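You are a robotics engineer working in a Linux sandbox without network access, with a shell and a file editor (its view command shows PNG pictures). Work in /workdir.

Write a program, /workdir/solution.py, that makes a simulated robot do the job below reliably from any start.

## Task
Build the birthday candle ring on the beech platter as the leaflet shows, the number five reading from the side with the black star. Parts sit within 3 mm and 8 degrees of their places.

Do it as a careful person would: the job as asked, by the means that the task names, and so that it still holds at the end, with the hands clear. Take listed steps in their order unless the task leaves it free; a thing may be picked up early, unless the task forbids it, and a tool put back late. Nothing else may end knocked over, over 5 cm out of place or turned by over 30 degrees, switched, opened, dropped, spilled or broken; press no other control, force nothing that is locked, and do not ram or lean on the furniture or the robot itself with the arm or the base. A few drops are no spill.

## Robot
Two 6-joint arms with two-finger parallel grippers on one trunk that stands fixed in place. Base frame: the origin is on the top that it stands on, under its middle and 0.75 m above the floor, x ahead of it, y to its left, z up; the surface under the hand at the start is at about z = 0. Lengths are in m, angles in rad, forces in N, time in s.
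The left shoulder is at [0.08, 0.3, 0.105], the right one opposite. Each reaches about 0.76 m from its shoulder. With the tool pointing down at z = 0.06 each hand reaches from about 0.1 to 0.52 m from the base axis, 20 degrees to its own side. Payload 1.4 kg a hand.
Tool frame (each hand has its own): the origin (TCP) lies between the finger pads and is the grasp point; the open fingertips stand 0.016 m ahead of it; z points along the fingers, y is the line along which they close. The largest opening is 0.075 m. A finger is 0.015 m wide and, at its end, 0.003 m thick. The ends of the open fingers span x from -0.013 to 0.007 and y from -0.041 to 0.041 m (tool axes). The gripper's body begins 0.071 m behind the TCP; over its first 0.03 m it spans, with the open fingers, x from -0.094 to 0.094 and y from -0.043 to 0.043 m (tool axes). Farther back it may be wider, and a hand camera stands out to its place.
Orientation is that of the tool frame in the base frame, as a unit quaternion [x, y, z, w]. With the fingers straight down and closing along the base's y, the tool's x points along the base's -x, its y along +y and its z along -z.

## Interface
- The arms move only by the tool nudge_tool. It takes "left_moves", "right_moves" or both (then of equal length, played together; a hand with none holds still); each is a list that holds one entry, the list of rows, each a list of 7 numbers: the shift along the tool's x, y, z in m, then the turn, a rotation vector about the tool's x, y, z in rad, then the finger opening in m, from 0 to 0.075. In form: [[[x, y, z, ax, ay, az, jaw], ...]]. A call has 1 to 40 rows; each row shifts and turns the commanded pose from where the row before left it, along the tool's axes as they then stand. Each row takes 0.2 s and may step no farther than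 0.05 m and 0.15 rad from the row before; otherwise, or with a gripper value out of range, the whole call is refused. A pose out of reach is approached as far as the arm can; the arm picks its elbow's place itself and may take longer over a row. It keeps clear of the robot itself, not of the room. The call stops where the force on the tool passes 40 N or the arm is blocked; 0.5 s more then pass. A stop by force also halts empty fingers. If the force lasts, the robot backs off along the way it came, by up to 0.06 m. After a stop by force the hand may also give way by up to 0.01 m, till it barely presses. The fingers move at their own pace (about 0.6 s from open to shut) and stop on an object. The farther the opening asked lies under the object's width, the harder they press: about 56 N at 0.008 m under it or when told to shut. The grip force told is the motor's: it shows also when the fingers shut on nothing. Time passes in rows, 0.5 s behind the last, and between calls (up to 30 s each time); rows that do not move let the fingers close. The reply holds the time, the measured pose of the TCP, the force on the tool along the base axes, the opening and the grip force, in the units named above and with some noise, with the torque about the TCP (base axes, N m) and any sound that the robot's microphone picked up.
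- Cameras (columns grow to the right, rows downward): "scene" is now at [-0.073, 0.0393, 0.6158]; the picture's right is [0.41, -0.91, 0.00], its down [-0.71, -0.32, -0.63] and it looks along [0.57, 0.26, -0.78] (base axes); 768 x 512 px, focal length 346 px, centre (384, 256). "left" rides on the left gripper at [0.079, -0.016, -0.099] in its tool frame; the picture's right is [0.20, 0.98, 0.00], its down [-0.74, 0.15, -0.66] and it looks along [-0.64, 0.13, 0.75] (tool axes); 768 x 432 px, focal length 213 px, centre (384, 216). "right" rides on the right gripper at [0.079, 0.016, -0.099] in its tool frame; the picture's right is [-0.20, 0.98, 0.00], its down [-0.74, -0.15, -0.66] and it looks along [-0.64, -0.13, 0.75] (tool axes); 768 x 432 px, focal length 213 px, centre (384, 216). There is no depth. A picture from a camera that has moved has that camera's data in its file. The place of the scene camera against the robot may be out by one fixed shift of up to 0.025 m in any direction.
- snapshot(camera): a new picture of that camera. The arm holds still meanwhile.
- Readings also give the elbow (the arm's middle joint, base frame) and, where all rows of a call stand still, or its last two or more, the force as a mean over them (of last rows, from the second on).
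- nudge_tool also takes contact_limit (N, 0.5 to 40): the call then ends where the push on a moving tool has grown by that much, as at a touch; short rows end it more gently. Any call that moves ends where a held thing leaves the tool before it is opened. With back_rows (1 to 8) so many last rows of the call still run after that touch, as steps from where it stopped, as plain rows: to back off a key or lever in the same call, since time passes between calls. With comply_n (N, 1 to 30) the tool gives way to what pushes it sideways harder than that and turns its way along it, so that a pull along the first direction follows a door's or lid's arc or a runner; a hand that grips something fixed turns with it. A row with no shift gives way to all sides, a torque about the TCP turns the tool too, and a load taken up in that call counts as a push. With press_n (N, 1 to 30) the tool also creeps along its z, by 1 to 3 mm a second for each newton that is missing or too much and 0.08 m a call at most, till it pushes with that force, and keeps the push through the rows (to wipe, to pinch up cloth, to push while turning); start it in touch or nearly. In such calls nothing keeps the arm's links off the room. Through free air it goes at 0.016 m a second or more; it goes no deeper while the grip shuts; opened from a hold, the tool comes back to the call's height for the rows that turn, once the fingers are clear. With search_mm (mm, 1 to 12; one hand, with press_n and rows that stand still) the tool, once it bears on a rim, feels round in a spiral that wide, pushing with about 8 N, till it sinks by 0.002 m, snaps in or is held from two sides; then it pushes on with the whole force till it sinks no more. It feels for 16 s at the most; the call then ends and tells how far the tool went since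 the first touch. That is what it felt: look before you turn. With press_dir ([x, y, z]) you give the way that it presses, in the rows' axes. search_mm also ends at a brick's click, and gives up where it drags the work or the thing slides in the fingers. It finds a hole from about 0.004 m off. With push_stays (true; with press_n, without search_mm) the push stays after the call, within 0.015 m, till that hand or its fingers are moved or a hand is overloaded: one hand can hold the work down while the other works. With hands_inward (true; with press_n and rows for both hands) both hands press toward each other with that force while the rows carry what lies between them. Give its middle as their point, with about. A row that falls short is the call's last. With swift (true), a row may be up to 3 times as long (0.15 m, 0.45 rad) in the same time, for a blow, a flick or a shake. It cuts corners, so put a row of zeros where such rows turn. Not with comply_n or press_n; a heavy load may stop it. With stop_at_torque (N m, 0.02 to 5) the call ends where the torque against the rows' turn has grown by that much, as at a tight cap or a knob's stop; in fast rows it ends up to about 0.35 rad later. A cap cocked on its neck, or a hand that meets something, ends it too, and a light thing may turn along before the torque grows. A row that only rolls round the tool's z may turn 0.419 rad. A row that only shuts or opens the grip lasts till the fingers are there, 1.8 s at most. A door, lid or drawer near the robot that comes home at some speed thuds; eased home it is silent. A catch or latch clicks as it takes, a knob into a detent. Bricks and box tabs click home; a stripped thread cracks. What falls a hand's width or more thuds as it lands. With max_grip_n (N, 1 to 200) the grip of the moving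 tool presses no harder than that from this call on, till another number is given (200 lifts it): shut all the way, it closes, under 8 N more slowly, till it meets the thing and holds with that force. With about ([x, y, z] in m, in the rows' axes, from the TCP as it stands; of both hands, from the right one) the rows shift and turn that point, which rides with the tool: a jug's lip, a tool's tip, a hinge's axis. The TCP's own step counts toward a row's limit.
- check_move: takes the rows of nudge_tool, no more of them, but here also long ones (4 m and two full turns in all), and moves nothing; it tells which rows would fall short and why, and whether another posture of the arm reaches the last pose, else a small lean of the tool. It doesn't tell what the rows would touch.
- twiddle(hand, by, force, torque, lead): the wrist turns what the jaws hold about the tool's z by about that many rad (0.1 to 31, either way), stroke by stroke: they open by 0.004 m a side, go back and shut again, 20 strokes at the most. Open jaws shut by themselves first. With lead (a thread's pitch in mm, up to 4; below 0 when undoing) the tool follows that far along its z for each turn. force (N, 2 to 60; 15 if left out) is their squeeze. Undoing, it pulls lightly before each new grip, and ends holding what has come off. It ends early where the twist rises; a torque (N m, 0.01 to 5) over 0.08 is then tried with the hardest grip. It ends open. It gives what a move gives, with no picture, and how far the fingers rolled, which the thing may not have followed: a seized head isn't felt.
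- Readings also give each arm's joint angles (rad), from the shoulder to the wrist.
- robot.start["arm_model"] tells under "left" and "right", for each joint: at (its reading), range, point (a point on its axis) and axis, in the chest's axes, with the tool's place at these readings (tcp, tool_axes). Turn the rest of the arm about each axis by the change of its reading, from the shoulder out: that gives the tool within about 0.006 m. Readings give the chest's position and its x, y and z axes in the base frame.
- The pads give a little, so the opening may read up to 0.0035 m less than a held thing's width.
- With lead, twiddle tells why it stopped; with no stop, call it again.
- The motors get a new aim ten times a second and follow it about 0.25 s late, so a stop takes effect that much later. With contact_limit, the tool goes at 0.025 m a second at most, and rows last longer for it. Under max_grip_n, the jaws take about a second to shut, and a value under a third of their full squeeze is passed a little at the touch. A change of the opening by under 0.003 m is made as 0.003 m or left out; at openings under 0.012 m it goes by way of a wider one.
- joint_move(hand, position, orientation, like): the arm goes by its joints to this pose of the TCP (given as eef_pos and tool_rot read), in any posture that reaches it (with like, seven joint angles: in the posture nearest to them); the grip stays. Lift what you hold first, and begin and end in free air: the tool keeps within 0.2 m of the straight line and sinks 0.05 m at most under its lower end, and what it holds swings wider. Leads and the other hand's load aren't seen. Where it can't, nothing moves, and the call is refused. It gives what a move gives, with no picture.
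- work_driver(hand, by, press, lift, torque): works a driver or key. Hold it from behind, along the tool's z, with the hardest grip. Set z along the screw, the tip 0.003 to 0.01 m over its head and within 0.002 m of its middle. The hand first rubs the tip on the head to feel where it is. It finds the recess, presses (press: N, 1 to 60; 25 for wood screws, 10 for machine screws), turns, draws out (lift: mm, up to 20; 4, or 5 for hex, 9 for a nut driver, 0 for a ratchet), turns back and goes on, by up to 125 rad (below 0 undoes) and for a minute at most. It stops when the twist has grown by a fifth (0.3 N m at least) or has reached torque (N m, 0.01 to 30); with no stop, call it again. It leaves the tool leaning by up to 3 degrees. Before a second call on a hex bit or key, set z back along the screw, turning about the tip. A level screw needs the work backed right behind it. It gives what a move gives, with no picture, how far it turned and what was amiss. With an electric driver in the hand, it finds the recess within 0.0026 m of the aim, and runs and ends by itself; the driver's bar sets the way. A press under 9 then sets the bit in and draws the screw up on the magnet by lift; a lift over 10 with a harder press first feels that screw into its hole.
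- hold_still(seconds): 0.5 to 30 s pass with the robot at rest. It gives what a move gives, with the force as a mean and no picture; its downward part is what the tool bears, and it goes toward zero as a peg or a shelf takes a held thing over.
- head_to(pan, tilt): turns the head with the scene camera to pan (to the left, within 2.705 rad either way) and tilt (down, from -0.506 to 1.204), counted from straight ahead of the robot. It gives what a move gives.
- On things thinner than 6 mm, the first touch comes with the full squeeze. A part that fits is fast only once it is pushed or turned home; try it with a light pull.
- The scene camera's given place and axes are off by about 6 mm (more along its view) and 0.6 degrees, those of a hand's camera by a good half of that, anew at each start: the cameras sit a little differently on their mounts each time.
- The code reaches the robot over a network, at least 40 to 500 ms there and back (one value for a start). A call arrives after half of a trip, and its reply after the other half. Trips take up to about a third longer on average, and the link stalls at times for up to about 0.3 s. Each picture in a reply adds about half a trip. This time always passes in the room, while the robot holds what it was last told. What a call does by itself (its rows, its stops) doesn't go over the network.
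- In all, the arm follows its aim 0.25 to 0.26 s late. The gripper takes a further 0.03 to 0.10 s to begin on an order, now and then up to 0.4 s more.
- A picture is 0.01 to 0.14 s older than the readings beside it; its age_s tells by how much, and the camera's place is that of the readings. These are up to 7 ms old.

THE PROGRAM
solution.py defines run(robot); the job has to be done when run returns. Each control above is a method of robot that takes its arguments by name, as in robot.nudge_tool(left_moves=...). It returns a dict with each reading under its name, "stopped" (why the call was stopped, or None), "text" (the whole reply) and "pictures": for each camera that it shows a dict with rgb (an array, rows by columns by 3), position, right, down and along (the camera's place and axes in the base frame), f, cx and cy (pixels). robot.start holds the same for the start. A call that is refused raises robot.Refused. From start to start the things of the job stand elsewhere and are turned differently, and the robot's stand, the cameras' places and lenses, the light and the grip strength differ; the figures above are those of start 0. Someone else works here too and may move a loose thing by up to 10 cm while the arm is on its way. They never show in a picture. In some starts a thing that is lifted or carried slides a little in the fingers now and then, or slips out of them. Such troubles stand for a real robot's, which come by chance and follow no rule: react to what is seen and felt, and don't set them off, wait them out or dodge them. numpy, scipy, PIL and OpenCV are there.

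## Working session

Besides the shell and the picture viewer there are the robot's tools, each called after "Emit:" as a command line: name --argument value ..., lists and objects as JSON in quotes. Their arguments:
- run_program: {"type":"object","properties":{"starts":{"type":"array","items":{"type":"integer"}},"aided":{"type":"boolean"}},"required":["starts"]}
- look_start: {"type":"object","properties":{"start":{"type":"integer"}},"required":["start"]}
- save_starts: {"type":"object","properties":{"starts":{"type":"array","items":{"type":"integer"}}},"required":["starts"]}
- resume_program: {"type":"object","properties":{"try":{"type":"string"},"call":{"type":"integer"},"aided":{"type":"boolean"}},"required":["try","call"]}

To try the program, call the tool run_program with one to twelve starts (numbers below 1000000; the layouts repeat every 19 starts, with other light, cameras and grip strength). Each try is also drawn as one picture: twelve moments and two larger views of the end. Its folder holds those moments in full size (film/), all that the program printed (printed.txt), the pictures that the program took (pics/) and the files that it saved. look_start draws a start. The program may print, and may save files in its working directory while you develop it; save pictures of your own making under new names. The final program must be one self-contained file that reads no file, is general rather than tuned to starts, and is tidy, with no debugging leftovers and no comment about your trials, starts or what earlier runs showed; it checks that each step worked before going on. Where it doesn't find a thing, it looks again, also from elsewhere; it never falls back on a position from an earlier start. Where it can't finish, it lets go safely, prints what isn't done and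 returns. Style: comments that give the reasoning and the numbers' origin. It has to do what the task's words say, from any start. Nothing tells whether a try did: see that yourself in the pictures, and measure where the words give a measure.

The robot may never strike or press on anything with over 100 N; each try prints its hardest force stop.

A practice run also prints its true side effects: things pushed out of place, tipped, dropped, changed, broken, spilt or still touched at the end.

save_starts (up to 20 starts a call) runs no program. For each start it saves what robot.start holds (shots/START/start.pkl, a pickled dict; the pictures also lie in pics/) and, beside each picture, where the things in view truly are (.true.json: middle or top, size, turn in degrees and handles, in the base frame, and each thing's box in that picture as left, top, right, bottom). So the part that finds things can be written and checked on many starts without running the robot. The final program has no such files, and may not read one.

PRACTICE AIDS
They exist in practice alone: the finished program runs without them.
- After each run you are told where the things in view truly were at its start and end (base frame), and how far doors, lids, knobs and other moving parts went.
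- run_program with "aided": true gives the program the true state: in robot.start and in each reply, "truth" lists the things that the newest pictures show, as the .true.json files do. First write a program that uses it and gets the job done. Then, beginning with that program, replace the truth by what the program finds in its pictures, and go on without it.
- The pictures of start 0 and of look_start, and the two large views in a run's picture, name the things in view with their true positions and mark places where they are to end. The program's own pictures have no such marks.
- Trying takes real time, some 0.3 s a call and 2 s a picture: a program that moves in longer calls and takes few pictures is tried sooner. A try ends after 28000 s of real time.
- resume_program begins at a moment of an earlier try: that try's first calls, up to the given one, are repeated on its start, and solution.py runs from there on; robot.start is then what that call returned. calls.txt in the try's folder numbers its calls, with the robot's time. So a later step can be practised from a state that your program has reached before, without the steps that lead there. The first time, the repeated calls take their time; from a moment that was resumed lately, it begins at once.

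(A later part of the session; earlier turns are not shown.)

```bash
cd /workdir; ls; ls src dev runs; wc -l src/*.py dev/*.py
```

```text
dev
pics
runs
shots
solution.py
src
start0
v
dev:
G.json
ba.py
ba2.py
chk.py
err.py
fing.py
fric.py
geo.py
grip.py
head0.py
head1.py
lay.py
leaf.py
lib.py
mont.py
survey_run.py
t1.py

runs:
002_start1
003_start7
004_start7
005_start2
005_start9
006_start7
007_start12
007_start2
008_start19
008_start20

src:
10_kin.py
20_shapes.py
30_models.py
40_vision.py
50_calibration.py
60_arm.py
65_cell.py
  163 src/10_kin.py
  179 src/20_shapes.py
  179 src/30_models.py
  174 src/40_vision.py
   72 src/50_calibration.py
  133 src/60_arm.py
  171 src/65_cell.py
   48 dev/ba.py
   51 dev/ba2.py
    7 dev/chk.py
   25 dev/err.py
   38 dev/fing.py
    7 dev/fric.py
  103 dev/geo.py
   10 dev/grip.py
   28 dev/head0.py
   24 dev/head1.py
   16 dev/lay.py
    9 dev/leaf.py
   16 dev/lib.py
    9 dev/mont.py
   28 dev/survey_run.py
   23 dev/t1.py
 1513 total
```

```bash
cd /workdir; cat src/10_kin.py src/20_shapes.py src/30_models.py
```

```text
import cv2
import numpy as np
from scipy.spatial import ConvexHull
from scipy.spatial.transform import Rotation

MM = 1e-3
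DEG = np.pi / 180
UP = np.array([0.0, 0.0, 1.0])
HANDS = ("left", "right")


# ======================================================================================
# Poses: 4x4 matrices, alone or in stacks
# ======================================================================================

def pose(position=(0, 0, 0), rotation=np.eye(3)):
    position, rotation = np.asarray(position, float), np.asarray(rotation, float)
    T = np.zeros(np.broadcast_shapes(position.shape[:-1], rotation.shape[:-2]) + (4, 4))
    T[..., :3, :3], T[..., :3, 3], T[..., 3, 3] = rotation, position, 1
    return T


def turn(axis, angle):
    """Rotation matrices about coordinate axis 0, 1 or 2."""
    angle = np.asarray(angle, float)
    i, j = (axis + 1) % 3, (axis + 2) % 3
    R = np.zeros(angle.shape + (3, 3))
    R[..., axis, axis] = 1
    R[..., i, i] = R[..., j, j] = np.cos(angle)
    R[..., j, i] = np.sin(angle)
    R[..., i, j] = -np.sin(angle)
    return R


def level(x=0.0, y=0.0, z=0.0, yaw=0.0):
    return pose((x, y, z), turn(2, yaw))


def inv(T):
    Rt = np.swapaxes(T[..., :3, :3], -1, -2)
    return pose(-(Rt @ T[..., :3, 3:])[..., 0], Rt)


def apply(T, points):
    return points @ np.swapaxes(T[..., :3, :3], -1, -2) + (T[:3, 3] if T.ndim == 2 else T[..., None, :3, 3])


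def rotvec(R):
    return Rotation.from_matrix(R).as_rotvec()


def tilt_of(T):
    """The angle between a pose's z axis and the vertical."""
    return np.arccos(np.clip(T[..., 2, 2], -1, 1))


def nudged(T, step):
    """T shifted by step[:3] and turned about its own origin by step[3:], in the outer frame's axes."""
    return pose(T[:3, 3] + step[:3], Rotation.from_rotvec(step[3:]).as_matrix() @ T[:3, :3])


def step_to(A, B):
    """The step for which nudged(A, step) is B."""
    return np.r_[B[:3, 3] - A[:3, 3], rotvec(B[:3, :3] @ A[:3, :3].T)]


def shifted(T, shift):
    return pose(T[..., :3, 3] + shift, T[..., :3, :3])


def yaw_of(T):
    return np.arctan2(T[..., 1, 0], T[..., 0, 0])


def wrap(angle):
    return (angle + np.pi) % (2 * np.pi) - np.pi


def unit(v):
    return v / np.maximum(np.linalg.norm(v, axis=-1, keepdims=True), 1e-12)


def size(v):
    return np.linalg.norm(v, axis=-1)


# ======================================================================================
# The arm's kinematics. All figures are read off robot.start["arm_model"]. The six joints
# are counted so that both arms share one set of formulas: swing, shoulder, elbow, wrist
# pitch, wrist lean (0 = in the arm's plane) and roll.
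# ======================================================================================

ARM_BASE = {"left": np.array([0.06, 0.3, 0.105]), "right": np.array([0.06, -0.3, 0.105])}
SHOULDER_OUT, UPPER_ARM, FOREARM, FOREARM_BEND, WRIST = 0.02, 0.264, 0.25224, -0.2402, 0.074
TOOL_FROM_WRIST = np.array([0.044, 0.0, 0.1663])
FINGERS_DOWN = np.diag([-1.0, 1.0, -1.0])
JOINT_MIN = np.array([-2.58, -1.535, 0.035, -1.535, -1.535, -2.059])
JOINT_MAX = np.array([2.58, 2.059, 3.054, 1.535, 1.535, 2.059])


def tool_axes(yaw, pitch=0.0, lean=0.0):
    """Fingers down with the camera looking along yaw; pitch tips the fingers that way, lean to the side."""
    return turn(2, yaw) @ turn(1, -np.asarray(pitch)) @ turn(0, lean) @ FINGERS_DOWN


def arm_frames(hand, q):
    """Frames of the six links, each with its origin on its joint's axis, then the tool's frame."""
    q = np.moveaxis(np.asarray(q), -1, 0)
    swing = pose(ARM_BASE[hand], turn(2, q[0]))
    upper = swing @ pose((SHOULDER_OUT, 0, 0), turn(1, q[1]))
    fore = upper @ pose((0, 0, UPPER_ARM), turn(1, q[2] + FOREARM_BEND))
    pitch = fore @ pose((0, 0, FOREARM), turn(1, q[3] - FOREARM_BEND - np.pi))
    lean = pitch @ pose((0, 0, -WRIST), turn(0, q[4]))
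    roll = lean @ pose((0, 0, 0), turn(2, q[5]))
    return swing, upper, fore, pitch, lean, roll, roll @ pose(FINGERS_DOWN @ TOOL_FROM_WRIST, FINGERS_DOWN)


def tool_pose(hand, q):
    return arm_frames(hand, q)[-1]


def joint_room(q):
    """How far (rad) joint angles stay inside their limits; < 0: out of reach. A nearly straight elbow
    can't follow small moves, so it has to stay bent by 0.25 rad."""
    return np.minimum(np.minimum(q - JOINT_MIN, JOINT_MAX - q).min(-1), q[..., 2] + FOREARM_BEND - 0.25)


def joints_for(hand, T):
    """Elbow-up joint angles for tool poses; with a straight elbow where they are too far away."""
    R = T[..., :3, :3] @ FINGERS_DOWN
    centre = T[..., :3, 3] - T[..., :3, :3] @ TOOL_FROM_WRIST - ARM_BASE[hand]
    swing = np.arctan2(centre[..., 1], centre[..., 0])
    R = turn(2, -swing) @ R
    lean = -np.arcsin(np.clip(R[..., 1, 2], -1, 1))
    pitch = np.arctan2(R[..., 0, 2], R[..., 2, 2])
    roll = np.arctan2(R[..., 1, 0], R[..., 1, 1])
    out = np.hypot(centre[..., 0], centre[..., 1]) - SHOULDER_OUT + WRIST * np.sin(pitch)
    high = centre[..., 2] + WRIST * np.cos(pitch)
    cos_bend = (out ** 2 + high ** 2 - UPPER_ARM ** 2 - FOREARM ** 2) / (2 * UPPER_ARM * FOREARM)
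    bend = np.arccos(np.clip(cos_bend, -1, 1))
    shoulder = np.arctan2(out, high) - np.arctan2(FOREARM * np.sin(bend), UPPER_ARM + FOREARM * np.cos(bend))
    elbow = bend - FOREARM_BEND
    return np.stack([swing, shoulder, elbow, pitch + np.pi - shoulder - elbow, lean, roll], -1)


def read_pose(reply, hand):
    return pose(reply[hand + "_eef_pos"], Rotation.from_quat(reply[hand + "_tool_rot"]).as_matrix())


def rows_along(poses, jaws):
    """The rows of nudge_tool that lead from each pose to the next."""
    rows = []
    for A, B, jaw in zip(poses, poses[1:], np.broadcast_to(jaws, len(poses) - 1)):
        D = inv(A) @ B
        rows.append([float(v) for v in (*D[:3, 3], *rotvec(D[:3, :3]), jaw)])
    return rows


def straight(A, B, max_shift=0.03, max_turn=0.12):
    """Poses on the straight way from A to B, both included."""
    step = step_to(A, B)
    count = int(max(1, np.ceil(size(step[:3]) / max_shift), np.ceil(size(step[3:]) / max_turn)))
    return [nudged(A, step * k / count) for k in range(count + 1)]


# ======================================================================================
# Shapes. Every solid is a union of prisms (flat outlines pulled along their z). One
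# distance map per outline serves for hiding edges, for silhouettes and for clearances.
# ======================================================================================

def circle(radius, x=0.0, y=0.0, start=0.0, end=360.0):
    count = int(max(40, 1.2 * radius) * abs(end - start) / 360) + 1
    a = np.radians(np.linspace(start, end, count, endpoint=abs(end - start) < 360))
    return np.c_[x + radius * np.cos(a), y + radius * np.sin(a)]


def box(x0, x1, y0, y1):
    return np.array([[x0, y0], [x1, y0], [x1, y1], [x0, y1]], float)


def along_loop(loop, spacing):
    """Evenly spaced points round a closed outline, and the number of the side that each lies on."""
    sides = np.roll(loop, -1, 0) - loop
    ends = np.cumsum(size(sides))
    run = np.arange(spacing / 2, ends[-1], spacing)
    k = np.searchsorted(ends, run)
    return loop[k] + sides[k] + unit(sides[k]) * (run - ends[k])[:, None], k


class Prism:
    """Outline, holes and heights are given in mm. Edges are left out ("sharp": of top, sides
    and bottom) where the real thing is chamfered or where nothing can be seen of them."""

    MARGIN = 0.02

    def __init__(self, outline, z0, z1, paint="wood", holes=(), frame=np.eye(4), sharp="top sides bottom"):
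        self.loops = [self._wound(np.array(outline) * MM, 1)] + [self._wound(np.array(h) * MM, -1) for h in holes]
        self.low = np.r_[self.loops[0].min(0), z0 * MM]
        self.high = np.r_[self.loops[0].max(0), z1 * MM]
        self.paint, self.frame, self.to_local, self.sharp = paint, frame, inv(frame), sharp
        self.box = np.sort(apply(frame, np.array([self.low, self.high])), 0)
        self.cell = 0.25 * MM if (self.high - self.low).max() < 0.25 else 0.5 * MM
        self.corner = self.low[:2] - self.MARGIN
        inside = np.zeros(np.ceil((self.high[:2] + self.MARGIN - self.corner) / self.cell).astype(int)[::-1], np.uint8)
        cv2.fillPoly(inside, [np.round((p - self.corner) / self.cell * 16).astype(np.int32) for p in self.loops], 1, shift=4)
        away, deep = (cv2.distanceTransform(m, cv2.DIST_L2, 5) for m in (1 - inside, inside))
        self.map = (away - deep + inside) * np.float32(self.cell)

    @staticmethod
    def _wound(loop, sense):
        following = np.roll(loop, -1, 0)
        area = (loop[:, 0] * following[:, 1] - loop[:, 1] * following[:, 0]).sum()
        return loop if area * sense > 0 else loop[::-1]

    def outline_distance(self, p):
        cells = (p[..., :2] - self.corner) / self.cell
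        clipped = np.clip(cells, 0, np.array(self.map.shape[::-1]) - 1)
        index = (clipped + 0.5).astype(int)
        return self.map[index[..., 1], index[..., 0]] + np.abs(cells - clipped).max(-1) * self.cell

    def distance(self, points):
        p = apply(self.to_local, points)
        a, b = self.outline_distance(p), np.maximum(self.low[2] - p[..., 2], p[..., 2] - self.high[2])
        return np.where((a > 0) & (b > 0), np.hypot(a, b), np.maximum(a, b))

    def blocks(self, eye, points, skin):
        """Which of the lines from the eye to the points run deeper than skin through the prism."""
        eye, ways = apply(self.to_local, eye), apply(self.to_local, points)
        ways -= eye
        ways[np.abs(ways) < 1e-9] = 1e-9
        t0, t1 = (self.low + skin - eye) / ways, (self.high - skin - eye) / ways
        enter, leave = np.maximum(np.minimum(t0, t1).max(1), 0), np.minimum(np.maximum(t0, t1).min(1), 1)
        hit = (enter < leave) & (self.high[2] - self.low[2] > 2 * skin)
        if hit.any():
            t = enter[hit, None] + (leave - enter)[hit, None] * np.linspace(0, 1, 14)
            hit[hit] = self.outline_distance(eye + t[..., None] * ways[hit, None]).min(1) < -skin
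        return hit

    def skin(self, spacing):
        """Points all over the surface."""
        rims = [along_loop(loop, spacing)[0] for loop in self.loops] + [self.loops[0][::len(self.loops[0]) // 16 + 1]]
        grid = np.mgrid[self.low[0]:self.high[0]:spacing, self.low[1]:self.high[1]:spacing].reshape(2, -1).T
        heights = np.linspace(self.low[2], self.high[2], int((self.high[2] - self.low[2]) / spacing) + 2)
        layers = [(np.vstack(rims), heights), (grid[self.outline_distance(grid) < 0], heights[[0, -1]])]
        return apply(self.frame, np.vstack([np.c_[flat, np.full(len(flat), z)] for flat, zs in layers for z in zs]))

    def edges(self, spacing):
        """Rows of: point, direction, the normals of the two faces that meet there, 1 if they meet at a corner."""
        rows = []

        def add(points, direction, first, second, corner):
            columns = np.broadcast_arrays(points, direction, first, second)
            rows.append(np.c_[np.hstack(columns), np.full(len(points), corner)])

        z0, z1 = self.low[2], self.high[2]
        for loop in self.loops:
            along = unit(np.c_[np.roll(loop, -1, 0) - loop, np.zeros(len(loop))])
            outward = np.cross(along, UP)
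            flat, k = along_loop(loop, spacing)
            points = np.c_[flat, np.zeros(len(k))]
            if "top" in self.sharp:
                add(points + z1 * UP, along[k], UP, outward[k], 1)
            if "bottom" in self.sharp:
                add(points + z0 * UP, along[k], -UP, outward[k], 1)
            heights = np.arange(z0 + spacing / 2, z1, spacing)[:, None]
            for k, bend in enumerate(np.cross(np.roll(along, 1, 0), along)[:, 2]):
                if "sides" in self.sharp and bend > 0 and len(heights):
                    add(np.r_[loop[k], 0] + heights * UP, UP, outward[k - 1], outward[k], bend > 0.4)
        rows = np.vstack(rows) if rows else np.zeros((0, 13))
        rows[:, :12] = (rows[:, :12].reshape(-1, 3) @ self.frame[:3, :3].T).reshape(-1, 12)
        rows[:, :3] += self.frame[:3, 3]
        return rows


class Shape:
    def __init__(self, prisms, spacing=1 * MM):
        self.prisms = prisms
        rows = []
        for prism in prisms:
            edges = prism.edges(spacing)
            probe = edges[:, :3] + 0.3 * MM * (edges[:, 6:9] + edges[:, 9:12])
            for other in prisms:  # an edge inside a neighbour, or flush with it, doesn't show
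                if other is not prism:
                    keep = other.distance(probe) > 0.38 * MM
                    edges, probe = edges[keep], probe[keep]
            rows.append(edges)
        rows = np.vstack(rows)
        self.points, self.directions, self.first, self.second = (rows[:, k:k + 3] for k in (0, 3, 6, 9))
        self.corner = rows[:, 12] > 0
        self.low, self.high = np.min([p.box[0] for p in prisms], 0), np.max([p.box[1] for p in prisms], 0)
        self.middle, self.radius = (self.low + self.high) / 2, size(self.high - self.low) / 2

    def distance(self, points, far=1.0):
        """Distances from the surface (negative inside); those over `far` are not worked out."""
        distances = np.full(len(points), far)
        for prism in self.prisms:
            near = ((points > prism.box[0] - far) & (points < prism.box[1] + far)).all(1)
            distances[near] = np.minimum(distances[near], prism.distance(points[near]))
        return distances

    def blocks(self, eye, points, skin=0.35 * MM):
        ways = unit(points - eye)
        near = np.flatnonzero(size(np.cross(self.middle - eye, ways)) < self.radius + abs(skin))
        hidden = np.zeros(len(points), bool)
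        for prism in self.prisms:
            if len(near):
                hit = prism.blocks(eye, points[near], skin)
                hidden[near[hit]] = True
                near = near[~hit]
        return hidden


class Hull:
    """A convex solid through the given corners (mm)."""

    def __init__(self, corners):
        self.planes = np.unique(ConvexHull(np.array(corners) * MM).equations.round(6), axis=0)

    def blocks(self, eye, points, margin):
        outside = self.planes[:, :3] @ eye + self.planes[:, 3] - margin
        rates = (points - eye) @ self.planes[:, :3].T
        crossing = -outside / np.where(np.abs(rates) < 1e-9, 1e-9, rates)
        enter, leave = np.where(rates < 0, crossing, 0).max(1), np.where(rates >= 0, crossing, 1).min(1)
        return enter < np.minimum(leave, 1)


class Body:
    """A shape that stands somewhere."""

    def __init__(self, shape, T):
        self.shape, self.pose = shape, T

    @property
    def middle(self):
        return apply(self.pose, self.shape.middle)

    def distance(self, points, far=1.0):
        return self.shape.distance(apply(inv(self.pose), points), far)

    def blocks(self, eye, points):
        to_local = inv(self.pose)
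        return self.shape.blocks(apply(to_local, eye), apply(to_local, points))


# ======================================================================================
# The kit and its parts. Sizes (mm) were measured by fitting these models to hand-camera
# pictures from many sides. The program works in the kit's frame: origin on the table
# under the platter's middle, x away from the black star, y to the left, z up.
# ======================================================================================

BOARD_TOP, PLATTER_TOP, SLOT_TOP, PEG_TOP, QUARTER_THICK = 11.0, 27.5, 41.0, 33.9, 17.7
RING_RADIUS = 83.1      # pegs below and holes above share this circle, 45 degrees apart
QUARTER_OUT = 76.0      # a quarter's own origin lies this far from its arc's centre, under its centroid
STEM = 10.5             # cups and figures stand on round stems of this length


def on_ring(degrees, radius=RING_RADIUS):
    return radius * np.cos(degrees * DEG), radius * np.sin(degrees * DEG)


def slot_frame(x, y, z0, z1):
    return Prism(box(-11.5, 11.5, -21.5, 21.5) + (x, y), z0, z1, holes=[box(-5.1, 5.1, -15.2, 15.2) + (x, y)],
                 sharp="top sides")


def rack(outline, top, holes, radius):
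    return Prism(outline, BOARD_TOP, top, holes=[circle(radius, *hole) for hole in holes], sharp="top sides")


STAR = np.array([on_ring(36 * k, 5.2 if k % 2 else 12.5) for k in range(10)]) + (-41.3, 0)
KIT = Body(Shape([
    Prism(box(-159.8, 139.3, -339.6, 339.6), 0, BOARD_TOP),
    Prism(circle(110), BOARD_TOP, PLATTER_TOP, sharp="top"),
    Prism(STAR, PLATTER_TOP - 0.2, PLATTER_TOP + 0.2, sharp="top"),
    slot_frame(0, 0, PLATTER_TOP, SLOT_TOP),
    slot_frame(-132, -95, BOARD_TOP, 24),
    rack(box(-124.8, -95.3, 85.1, 334.7), 21.3, [(-110, 102 + 54 * k) for k in range(5)], 8.1),
    rack(box(-78.8, -53.4, -331, -125.4), 26.8, [(-66, -140 - 44 * k) for k in range(5)], 7.2),
    rack(box(-146.8, -117.4, -332.6, -153.5), 21, [(-132, -170 - 73 * k) for k in range(3)], 8.1),
    *[Prism(circle(7.9, *on_ring(22.5 + 45 * k)), PLATTER_TOP, PEG_TOP, sharp="top") for k in range(8)],
], spacing=1.5 * MM), np.eye(4))

# Flat figures are drawn as seen from the front (the star's side): u to the right, v up.
UPRIGHT = pose(rotation=[[0, 0, -1], [-1, 0, 0], [0, 1, 0]])
ACROSS_FACES, ACROSS_SIDES = turn(2, 90 * DEG), np.eye(3)   # frames whose y is the fingers' closing line
ON_BACK, ON_FRONT, ON_HEAD = turn(1, 90 * DEG), turn(1, -90 * DEG), turn(1, 180 * DEG)


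def mirrored(half):
    half = np.array(half, float)
    return np.r_[half, (half * (-1, 1))[half[:, 0] > 0][::-1]]


def flat(outline, thickness, paint="wood"):
    return Prism(outline, -thickness / 2, thickness / 2, paint, frame=UPRIGHT)


class Kind:
    """One kind of part. Its own z points up when it is in place, with the origin in its foot.
    rests: how it can stand or lie on a flat top, the upright way first.
    grips: where the pads may take it: (point in mm, frame whose y they close along, width in mm, cost).
    turns: in how many steps of a full turn about z it looks the same (24 stands for round)."""

    def __init__(self, name, paint, prisms, rests, grips, turns):
        self.name, self.paint, self.shape, self.grips, self.turns = name, paint, Shape(prisms), grips, turns
        self.spins = pose(rotation=turn(2, np.arange(turns) * 2 * np.pi / turns))
        self.skin = np.vstack([prism.skin(3 * MM) for prism in prisms])
        self.painted = np.vstack([prism.skin(2 * MM) for prism in prisms if prism.paint == paint])
        self.rests = [pose((0, 0, -(self.skin @ R[2]).min()), R) @ pose(-self.shape.middle * (1, 1, 0)) for R in rests]


def quarter(paint):
    arcs = np.r_[circle(100, -QUARTER_OUT, 0, -44.4, 44.4), circle(66.1, -QUARTER_OUT, 0, 44.4, -44.4)]
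    holes = [circle(7.9, *np.subtract(on_ring(a), (QUARTER_OUT, 0))) for a in (-22.5, 22.5)]
    grips = [((*np.subtract(on_ring(a, 83), (QUARTER_OUT, 0)), 10), turn(2, (90 + a) * DEG), 34, abs(a) / 20)
             for a in (0, -12, 12)]
    return Kind(paint + " quarter", paint, [Prism(arcs, 0, QUARTER_THICK, paint, holes)], [np.eye(3)], grips, 1)


def figure(name, paint, outline, thickness, widest):
    prisms = [flat(outline, thickness, paint), Prism(circle(11), STEM, 14), Prism(circle(7.1), 0, STEM)]
    grips = [((0, 0, 27), ACROSS_FACES, thickness, 0), ((0, 0, 36), ACROSS_FACES, thickness, 0.3),
             ((0, 0, widest[0]), ACROSS_SIDES, widest[1], 3)]
    return Kind(name, paint, prisms, [np.eye(3), turn(1, 97 * DEG)], grips, 2)   # lying, the collar props it up


PETALS = np.array([(13.1 + 6.6 * abs(np.cos(3 * a))) * np.array([np.sin(a), np.cos(a)]) + (0, 30.5)
                   for a in np.arange(-160, 161, 5) * DEG])
DIGIT = np.r_[[(-14.6, 44.5), (-14.6, 77.9), (15.8, 77.9), (15.8, 68.4), (-5.4, 68.4)],
              circle(18.8, -0.9, 37.2, 103, -154), circle(9.1, -0.9, 37.2, -154, 125)]

RED, YELLOW, BLUE, GREEN = (quarter(paint) for paint in ("red", "yellow", "blue", "green"))
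HEART = figure("heart", "pink", mirrored([(2, 14), (11.2, 23.8), (17, 29.5), (19.5, 34.8), (20.1, 37.5), (18.7, 42.1),
                                          (14.9, 45.7), (11.1, 46.9), (6.8, 46.7), (3.2, 44.4), (0, 39.8)]), 12, (37, 40))
TREE = figure("tree", "teal", mirrored([(18.5, 14.7), (6.7, 27.5), (13.5, 27.5), (3.9, 39.5), (8.5, 39.5), (0, 52.2)]),
              11.7, (16, 37))
FLOWER = figure("flower", "orange", np.r_[PETALS, [(5, 14), (-5, 14)]], 11.5, (40, 35))
FIVE = Kind("five", "purple",
            [flat(DIGIT, 11.7, "purple"), flat(box(-19, 19, 13.7, 19.9), 13.7), flat(box(-14.5, 14.5, 0, 13.7), 9)],
            [np.eye(3), ON_BACK, ON_FRONT],
            [((0, 0, 48), ACROSS_FACES, 11.7, 0), ((0, 0, 54), ACROSS_FACES, 11.7, 0.3),
             ((0, -0.6, 73), ACROSS_SIDES, 30.4, 3), ((0, 0, 18), ACROSS_SIDES, 38, 3.5)], 1)
CUP = Kind("cup", "brass", [Prism(circle(12), STEM, 26.2, "brass", [circle(6.5)]), Prism(circle(7.1), 0, STEM, "brass")],
           [np.eye(3), ON_BACK, ON_HEAD], [((0, 0, 19.5), ACROSS_SIDES, 24, 0)], 24)
CANDLE = Kind("candle", "wax", [Prism(circle(6.1), 0, 65.5, "wax", sharp="sides bottom"),
                                Prism(circle(4.5), 65.5, 68, "wax", sharp=""), Prism(circle(2), 68, 72, "wax", sharp="")],
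              [np.eye(3), ON_BACK], [((0, 0, 38), ACROSS_SIDES, 12, 0), ((0, 0, 54), ACROSS_SIDES, 12, 0.4)], 24)


class Part(Body):
    def __init__(self, kind, T):
        super().__init__(kind.shape, T)
        self.kind, self.place = kind, None   # place: the place on the platter that it has been put in


# ======================================================================================
# The hand and the arm as solids, measured from the cameras' pictures of each other.
# ======================================================================================

OPEN = 0.075
MOUNT = {"left": pose(np.array([79.06, -16.47, -100.0]) * MM, Rotation.from_rotvec([-0.5997, -0.4871, 1.3038]).as_matrix()),
         "right": pose(np.array([79.12, 16.33, -98.6]) * MM, Rotation.from_rotvec([-0.5142, -0.6323, 1.6894]).as_matrix())}

# A finger is a wedge with a flat front. Sections across it (tool axes, mm): z, x of its back, thickness.
FINGER_FRONT = 6.7
FINGER = np.array([(15.9, -4.7, 2.55), (0, -18.5, 5.3), (-11, -28.5, 7.3), (-38, -53.3, 18.6), (-45, -70, 24),
                   (-52, -90, 28), (-72, -97, 28)])
FINGER_HULLS = [Hull([(x, w, z) for z, back, thick in FINGER[k:k + 2] for x in (FINGER_FRONT, back) for w in (0, thick)])
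                for k in range(len(FINGER) - 1)]
PALM_HULL = Hull([(x, y, z) for x in (-97, 13) for y in (-47, 47) for z in (-57, -190)])


def finger_balls():
    """Rows of x, y, z, radius on the finger at +y, less than a candle's width apart. The radius is the
    room that the finger needs: 2 mm at the tip, more higher up, where a lean of the hand tells more."""
    balls = []
    for z in (15.9, 11, 5, -2, -10, -19, -28, -38, -46, -54, -66):
        back, thick = (np.interp(-z, -FINGER[:, 0], FINGER[:, k]) for k in (1, 2))
        balls += [(x, w, z, 2 + 0.06 * (15.9 - z)) for w in np.linspace(0, thick, 2 + (thick > 15))
                  for x in np.linspace(back, FINGER_FRONT, int((FINGER_FRONT - back) / (9 - z / 5)) + 2)]
    return np.array(balls) * MM


FINGER_BALLS = finger_balls()
PALM_BALLS = np.array([(x, y, -80, 28) for x in (-77, -44, -11) for y in (-26, 0, 26)]          # rails
                      + [(-44, 0, z, 38) for z in (-115, -145, -175)]                           # motors
                      + [(x, 0, -114, 18) for x in (10, 35, 60)]) * MM                          # camera stalk


def ball_row(start, end, radius):
    centres = np.linspace(start, end, int(size(np.subtract(end, start)) / 35) + 2)
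    return np.c_[centres, np.full(len(centres), radius)] * MM


# Balls in the frames of arm_frames: column, upper arm, forearm and wrist.
LINK_BALLS = [ball_row((0, 0, -85), (0, 0, -50), 38),
              np.r_[ball_row((0, 0, 0), (0, 0, 25), 44), ball_row((0, 0, 70), (0, 0, 220), 32)],
              np.r_[ball_row((0, 0, 0), (-60, 0, 10), 48), ball_row((-47, 0, 60), (-9, 0, 215), 35)],
              np.r_[ball_row((0, 0, 0), (0, 0, -25), 42), ball_row((55, 0, -74), (0, 0, -74), 42)]]
# In the base's frame: the plates under the arms and the foot and pole of the head.
STAND = Shape([Prism(box(23, 97, 200, 400), 0, 6), Prism(box(23, 97, -400, -200), 0, 6),
               Prism(circle(55, -10, 0), 0, 700)], spacing=0.02)


def hand_balls(hand, jaw):
    """Rows of x, y, z, radius in the tool's frame."""
    finger = FINGER_BALLS + (0, jaw / 2, 0, 0)
    camera = np.r_[MOUNT[hand][:3, 3] + (0.01, 0, -0.011), 0.025]
    return np.vstack([finger, finger * (1, -1, 1, 1), PALM_BALLS, camera])


def moved_balls(T, balls):
    centres = apply(T, balls[:, :3])
    return np.concatenate([centres, np.broadcast_to(balls[:, 3:], centres.shape[:-1] + (1,))], -1)


def pair_clearance(a, b):
    """The least gap between two sets of balls; the first may be a stack of sets."""
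    squares = (a[..., :3] ** 2).sum(-1)[..., None] + (b[..., :3] ** 2).sum(-1)[..., None, :]
    squares = squares - 2 * a[..., :3] @ np.swapaxes(b[..., :3], -1, -2)
    return (np.sqrt(np.maximum(squares, 0)) - a[..., 3:] - b[..., None, :, 3]).min((-1, -2))
```

```bash
cd /workdir; cat src/40_vision.py src/50_calibration.py
```

```text
# ======================================================================================
# Pictures. Poses are measured by sliding a model's edges onto the picture's edges. That
# is good to a fraction of a pixel, and a pixel is 0.6 mm at the fingertips.
# ======================================================================================

def camera_of(picture):
    u, _, v = np.linalg.svd(np.array([picture["right"], picture["down"], picture["along"]]).T)
    return pose(picture["position"], u @ v)


class View:
    """A picture, its camera's pose and what the robot hides in it: the arms' balls and, for a
    hand's camera, that hand (mount: the camera in the tool's frame, gap: between its fingers)."""

    def __init__(self, picture, camera, balls=np.zeros((0, 4)), mount=None, gap=OPEN):
        self.rgb, self.f, self.centre = picture["rgb"], picture["f"], np.array([picture["cx"], picture["cy"]]) - 0.5
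        self.camera, self.balls, self.mount, self.gap = camera, balls, mount, gap
        smooth = cv2.GaussianBlur(self.rgb.astype(np.float32), (0, 0), 0.6)
        grey = smooth.mean(2, keepdims=True)
        self.image = grey + np.float32(1.8) * (smooth - grey)   # colour counts for more than shading

    @property
    def eye(self):
        return self.camera[:3, 3]

    def project(self, points):
        local = (points - self.eye) @ self.camera[:3, :3]
        return self.centre + self.f * local[..., :2] / np.maximum(local[..., 2:], 1e-4)

    def rays(self, pixels):
        flat = (pixels - self.centre) / self.f
        return np.concatenate([flat, np.ones_like(flat[..., :1])], -1) @ self.camera[:3, :3].T

    def inside(self, pixels):
        return ((pixels > 3) & (pixels < np.array(self.rgb.shape[1::-1]) - 4)).all(-1)

    def shows(self, points, bodies=()):
        """Which points are in the picture, and hidden neither by the robot nor by one of the bodies."""
        shown = self.inside(self.project(points))
        ways, centres = points[shown] - self.eye, self.balls[:, :3] - self.eye
        along = np.clip(unit(ways) @ centres.T, 0, size(ways)[:, None])
        nearest = (centres ** 2).sum(1) - 2 * along * (unit(ways) @ centres.T) + along ** 2
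        shown[shown] = (nearest > self.balls[:, 3] ** 2).all(1)
        if self.mount is not None:
            eye, local = self.mount[:3, 3], apply(self.mount @ inv(self.camera), points[shown])
            hidden = PALM_HULL.blocks(eye, local, 0)
            for side in (1, -1):
                flip, out = np.array([1, side, 1]), np.array([0, self.gap / 2, 0])
                for hull in FINGER_HULLS:
                    hidden |= hull.blocks(eye * flip - out, local * flip - out, 1.2 * MM)
            shown[shown] = ~hidden
        for body in bodies:
            if shown.any():
                shown[shown] = ~body.blocks(self.eye, points[shown])
        return shown

    def edges_of(self, body, others, spacing=2):
        """Points, `spacing` pixels apart, and directions of the body's edges that can be seen."""
        shape = body.shape
        towards = apply(inv(body.pose), self.eye) - shape.points
        first, second = (towards * shape.first).sum(1) > 0, (towards * shape.second).sum(1) > 0
        k = np.flatnonzero((first != second) | (first & second & shape.corner))
        points = apply(body.pose, shape.points[k])
        cells = (np.clip(self.project(points), -9, 999) // spacing).astype(int)
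        _, single = np.unique(cells @ (1, 1024), return_index=True)
        single = single[self.shows(points[single], [body, *(b for b in others if b is not body)])]
        return points[single], shape.directions[k[single]] @ body.pose[:3, :3].T

    def sample(self, image, pixels):
        columns, rows = np.moveaxis(pixels.astype(np.float32), -1, 0)
        return cv2.remap(image, columns, rows, cv2.INTER_LINEAR, borderMode=cv2.BORDER_REPLICATE)

    def match(self, points, directions, reach):
        """For each model edge: how many pixels aside the picture's likeliest edge lies (within about
        `reach`), how clear it is (0 to 1), and the pixels that the model's edge moves for each metre."""
        pixels = self.project(points)
        along = unit(self.project(points + 1e-4 * directions) - pixels)
        across = along[:, ::-1] * (1, -1)
        steps = np.arange(-np.ceil(2 * reach) - 1, np.ceil(2 * reach) + 1.1, 0.5)
        lines = pixels[:, None] + steps[:, None] * across[:, None]
        profile = sum(self.sample(self.image, lines + k * along[:, None]) for k in (-1, 0, 1)) / 3
        slope = size(profile[:, 2:] - profile[:, :-2])
        peaks = (slope[:, 1:-1] >= slope[:, :-2]) & (slope[:, 1:-1] > slope[:, 2:])
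        merit = peaks * np.sqrt(slope[:, 1:-1]) * np.exp(-0.5 * (steps[2:-2] / reach) ** 2)
        row, k = np.arange(len(points)), merit.argmax(1) + 1
        before, top, after = slope[row, k - 1], slope[row, k], slope[row, k + 1]
        offsets = steps[k + 1] + np.clip(0.25 * (before - after) / np.minimum(before - 2 * top + after, -1e-6), -0.3, 0.3)
        # Grain and noise give slopes of up to 4 % of the brightness a pixel, clear edges 19 % and more.
        clear = np.clip((top / (profile[row, k + 1].mean(1) + 25) - 0.04) / 0.15, 0, 1) * peaks.any(1)
        local = (points - self.eye) @ self.camera[:3, :3]
        rates = np.c_[across, -(across * local[:, :2]).sum(1) / local[:, 2]] * self.f / local[:, 2:]
        return offsets, clear, rates @ self.camera[:3, :3].T


class Fit:
    """Moves a rigid set of edges from `start` until they lie on the pictures' edges.
    sights: (view, points, directions), as the edges stand at `start`.
    guess, trust: the pose expected and its inverse covariance (for steps as in `nudged`).
    reaches: the search widths in pixels, one for each round.
    Gives pose, support (the share of the edges that found a clear match), count and information."""

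    def __init__(self, sights, start, guess, trust, reaches):
        sights = [sight for sight in sights if len(sight[1])]
        self.pose, self.support, self.information = start, 0.0, np.zeros((6, 6))
        self.count = sum(len(points) for _, points, _ in sights)
        for reach in reaches if sights else ():
            moved, rows = self.pose @ inv(start), []
            for view, points, directions in sights:
                points = apply(moved, points)
                offsets, clear, rates = view.match(points, directions @ moved[:3, :3].T, reach)
                rows.append(np.c_[rates, np.cross(points - self.pose[:3, 3], rates), offsets, clear])
            rows = np.vstack(rows)
            J, offsets, clear = rows[:, :6], rows[:, 6], rows[:, 7]
            pull, weights = trust @ step_to(self.pose, guess), clear
            for _ in range(5):   # matches that disagree with the rest lose their weight
                self.information = (J.T * weights) @ J * (2 / reach) ** 2
                step = np.linalg.solve(self.information + trust, J.T @ (weights * offsets) * (2 / reach) ** 2 + pull)
                misses = offsets - J @ step
                weights = clear / (1 + (misses / (0.4 * reach)) ** 2) ** 2
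            self.pose = nudged(self.pose, step)
            self.support = np.mean(clear * np.exp(-0.5 * (misses / 0.6) ** 2))


def trust_of(shift, turning):
    """Inverse covariance from standard deviations: mm along and degrees about the three axes."""
    return np.diag(np.r_[np.broadcast_to(shift, 3) * MM, np.broadcast_to(turning, 3) * DEG] ** -2.0)


COARSE, FINE = (10, 8, 6, 4, 3), (2.5, 2, 1.5, 1.5)


def locate_camera(view, bodies, covariance, good_enough, tries):
    """Corrects the view's camera by the bodies' edges; covariance is that of its present pose.
    Starts afresh from other likely poses until the support is good enough. Returns the best Fit."""
    guess, trust, rng = view.camera, np.linalg.inv(covariance), np.random.default_rng(0)

    def fitted(camera, reaches, edges):
        # Fit moves the edges, so the camera's prior and result are turned round.
        view.camera = camera
        fit = Fit([(view, *edges)], camera, camera @ inv(guess) @ camera, trust, reaches)
        fit.pose = camera @ inv(fit.pose) @ camera
        return fit

    def edges_seen(camera, spacing):
        view.camera = camera
        return [np.vstack(column) for column in zip(*(view.edges_of(body, bodies, spacing) for body in bodies))]

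    best, sparse = None, edges_seen(guess, 6)
    for k in range(tries):
        start = nudged(guess, rng.multivariate_normal(np.zeros(6), covariance * (1 + k / 8))) if k else guess
        fit = fitted(start, COARSE + FINE[1:3] if k else COARSE[2:] + FINE[1:3], sparse)
        best = fit if best is None or fit.support > best.support else best
        if best.support > good_enough:
            break
    best = fitted(best.pose, FINE, edges_seen(best.pose, 3))
    view.camera = best.pose
    return best


def finger_edges(mount, gap):
    """Points and directions, in the tool's frame, of the fingers' outlines as their camera sees them."""
    points, directions = [], []
    for side in (1, -1):
        lines = [[(FINGER_FRONT, thick, z) for z, _, thick in FINGER[[0, 2, 3]]]]
        if gap / 2 - side * mount[1, 3] > 0.006:   # the camera looks onto this finger's pad
            lines.append([(FINGER_FRONT, 0, 15.9), (-4.7, 0, 15.9), (-18.5, 0, 0), (-36.8, 1.35, -20), (-53.3, 2.5, -38)])
        for line in lines:
            line = (np.array(line) * MM + (0, gap / 2, 0)) * (1, side, 1)
            for a, b in zip(line, line[1:]):
                points.append(a + np.linspace(0.12, 0.88, 8)[:, None] * (b - a))
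                directions.append(np.tile(unit(b - a), (8, 1)))
    return np.vstack(points), np.vstack(directions)


# ======================================================================================
# Calibration. The motors' readings are off by a fixed angle in each joint and by a sag
# that grows with the joint's load, and each camera sits a little off on its mount. Every
# picture of the kit shows where the camera truly is, and a Kalman filter learns the rest.
# ======================================================================================

LINK_MASSES = [(1, 1.4, (0, 0, 0.13)), (2, 1.0, (0, 0, 0.13)), (3, 0.45, (0, 0, -0.05)), (4, 0.4, (0, 0, 0)),
               (5, 0.7, (0, 0, -0.07))]   # frame, kg, centre: rough, as the filter scales the sag anyway


def joint_loads(hand, q):
    """The torque (N m) of gravity about each joint."""
    frames, loads = arm_frames(hand, q), np.zeros(np.shape(q))
    for link, mass, centre in LINK_MASSES:
        point = frames[link][..., :3, :3] @ centre + frames[link][..., :3, 3]
        for joint in range(1, min(link, 4) + 1):
            lever, axis = point - frames[joint][..., :3, 3], frames[joint][..., :3, 0 if joint == 4 else 1]
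            loads[..., joint] += 9.81 * mass * (lever[..., 0] * axis[..., 1] - lever[..., 1] * axis[..., 0])
    return loads


class Calibration:
    """State: the base's x, y, z and yaw in the kit's frame; then for each hand six joint offsets,
    six sags (rad for each N m) and the step of the camera from its nominal mount."""

    def __init__(self, base):
        sag = np.array([0, 0.04, 0.15, 0.6, 1.0, 0]) * DEG
        self.state = np.r_[base[:2, 3], 0, yaw_of(base), np.tile(np.r_[np.zeros(6), sag, np.zeros(6)], 2)]
        # Standard deviations after the data sheet: wrists off by some degrees, cameras by some mm.
        arm = np.r_[np.array([1, 1, 1, 3, 3, 3]) * DEG, 0.6 * sag + 1e-6, [2.5 * MM] * 3, [0.3 * DEG] * 3]
        self.covariance = np.diag(np.r_[14 * MM, 14 * MM, 2 * MM, 1 * DEG, arm, arm] ** 2)

    def _of(self, hand):
        return self.state[4 + 18 * HANDS.index(hand):][:18].reshape(3, 6)

    def base(self):
        return level(*self.state[:4])

    def mount(self, hand):
        return nudged(MOUNT[hand], self._of(hand)[2])

    def joint_errors(self, hand, q):
        offsets, sags, _ = self._of(hand)
        return offsets + sags * joint_loads(hand, q)

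    def frames(self, hand, q):
        """Where links and tool truly are, in the kit's frame, when the joints read q."""
        return [self.base() @ frame for frame in arm_frames(hand, q + self.joint_errors(hand, q))]

    def joints(self, hand, T):
        """The readings at which the tool truly is at T."""
        true = joints_for(hand, inv(self.base()) @ T)
        return true - self.joint_errors(hand, true - self._of(hand)[0])

    def camera(self, hand, q):
        return self.frames(hand, q)[-1] @ self.mount(hand)

    def expect(self, model):
        """A pose that follows from the state, and its steps for each unit of the state."""
        now, state, columns = model(), self.state, []
        for change in np.eye(len(state)) * 1e-5:
            self.state = state + change
            columns.append(step_to(now, model()) / 1e-5)
        self.state = state
        return now, np.array(columns).T

    def learn(self, expected, rates, measured, noise):
        gain = self.covariance @ rates.T @ np.linalg.inv(rates @ self.covariance @ rates.T + noise)
        self.state = self.state + gain @ step_to(expected, measured)
        self.covariance = self.covariance - gain @ rates @ self.covariance
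```

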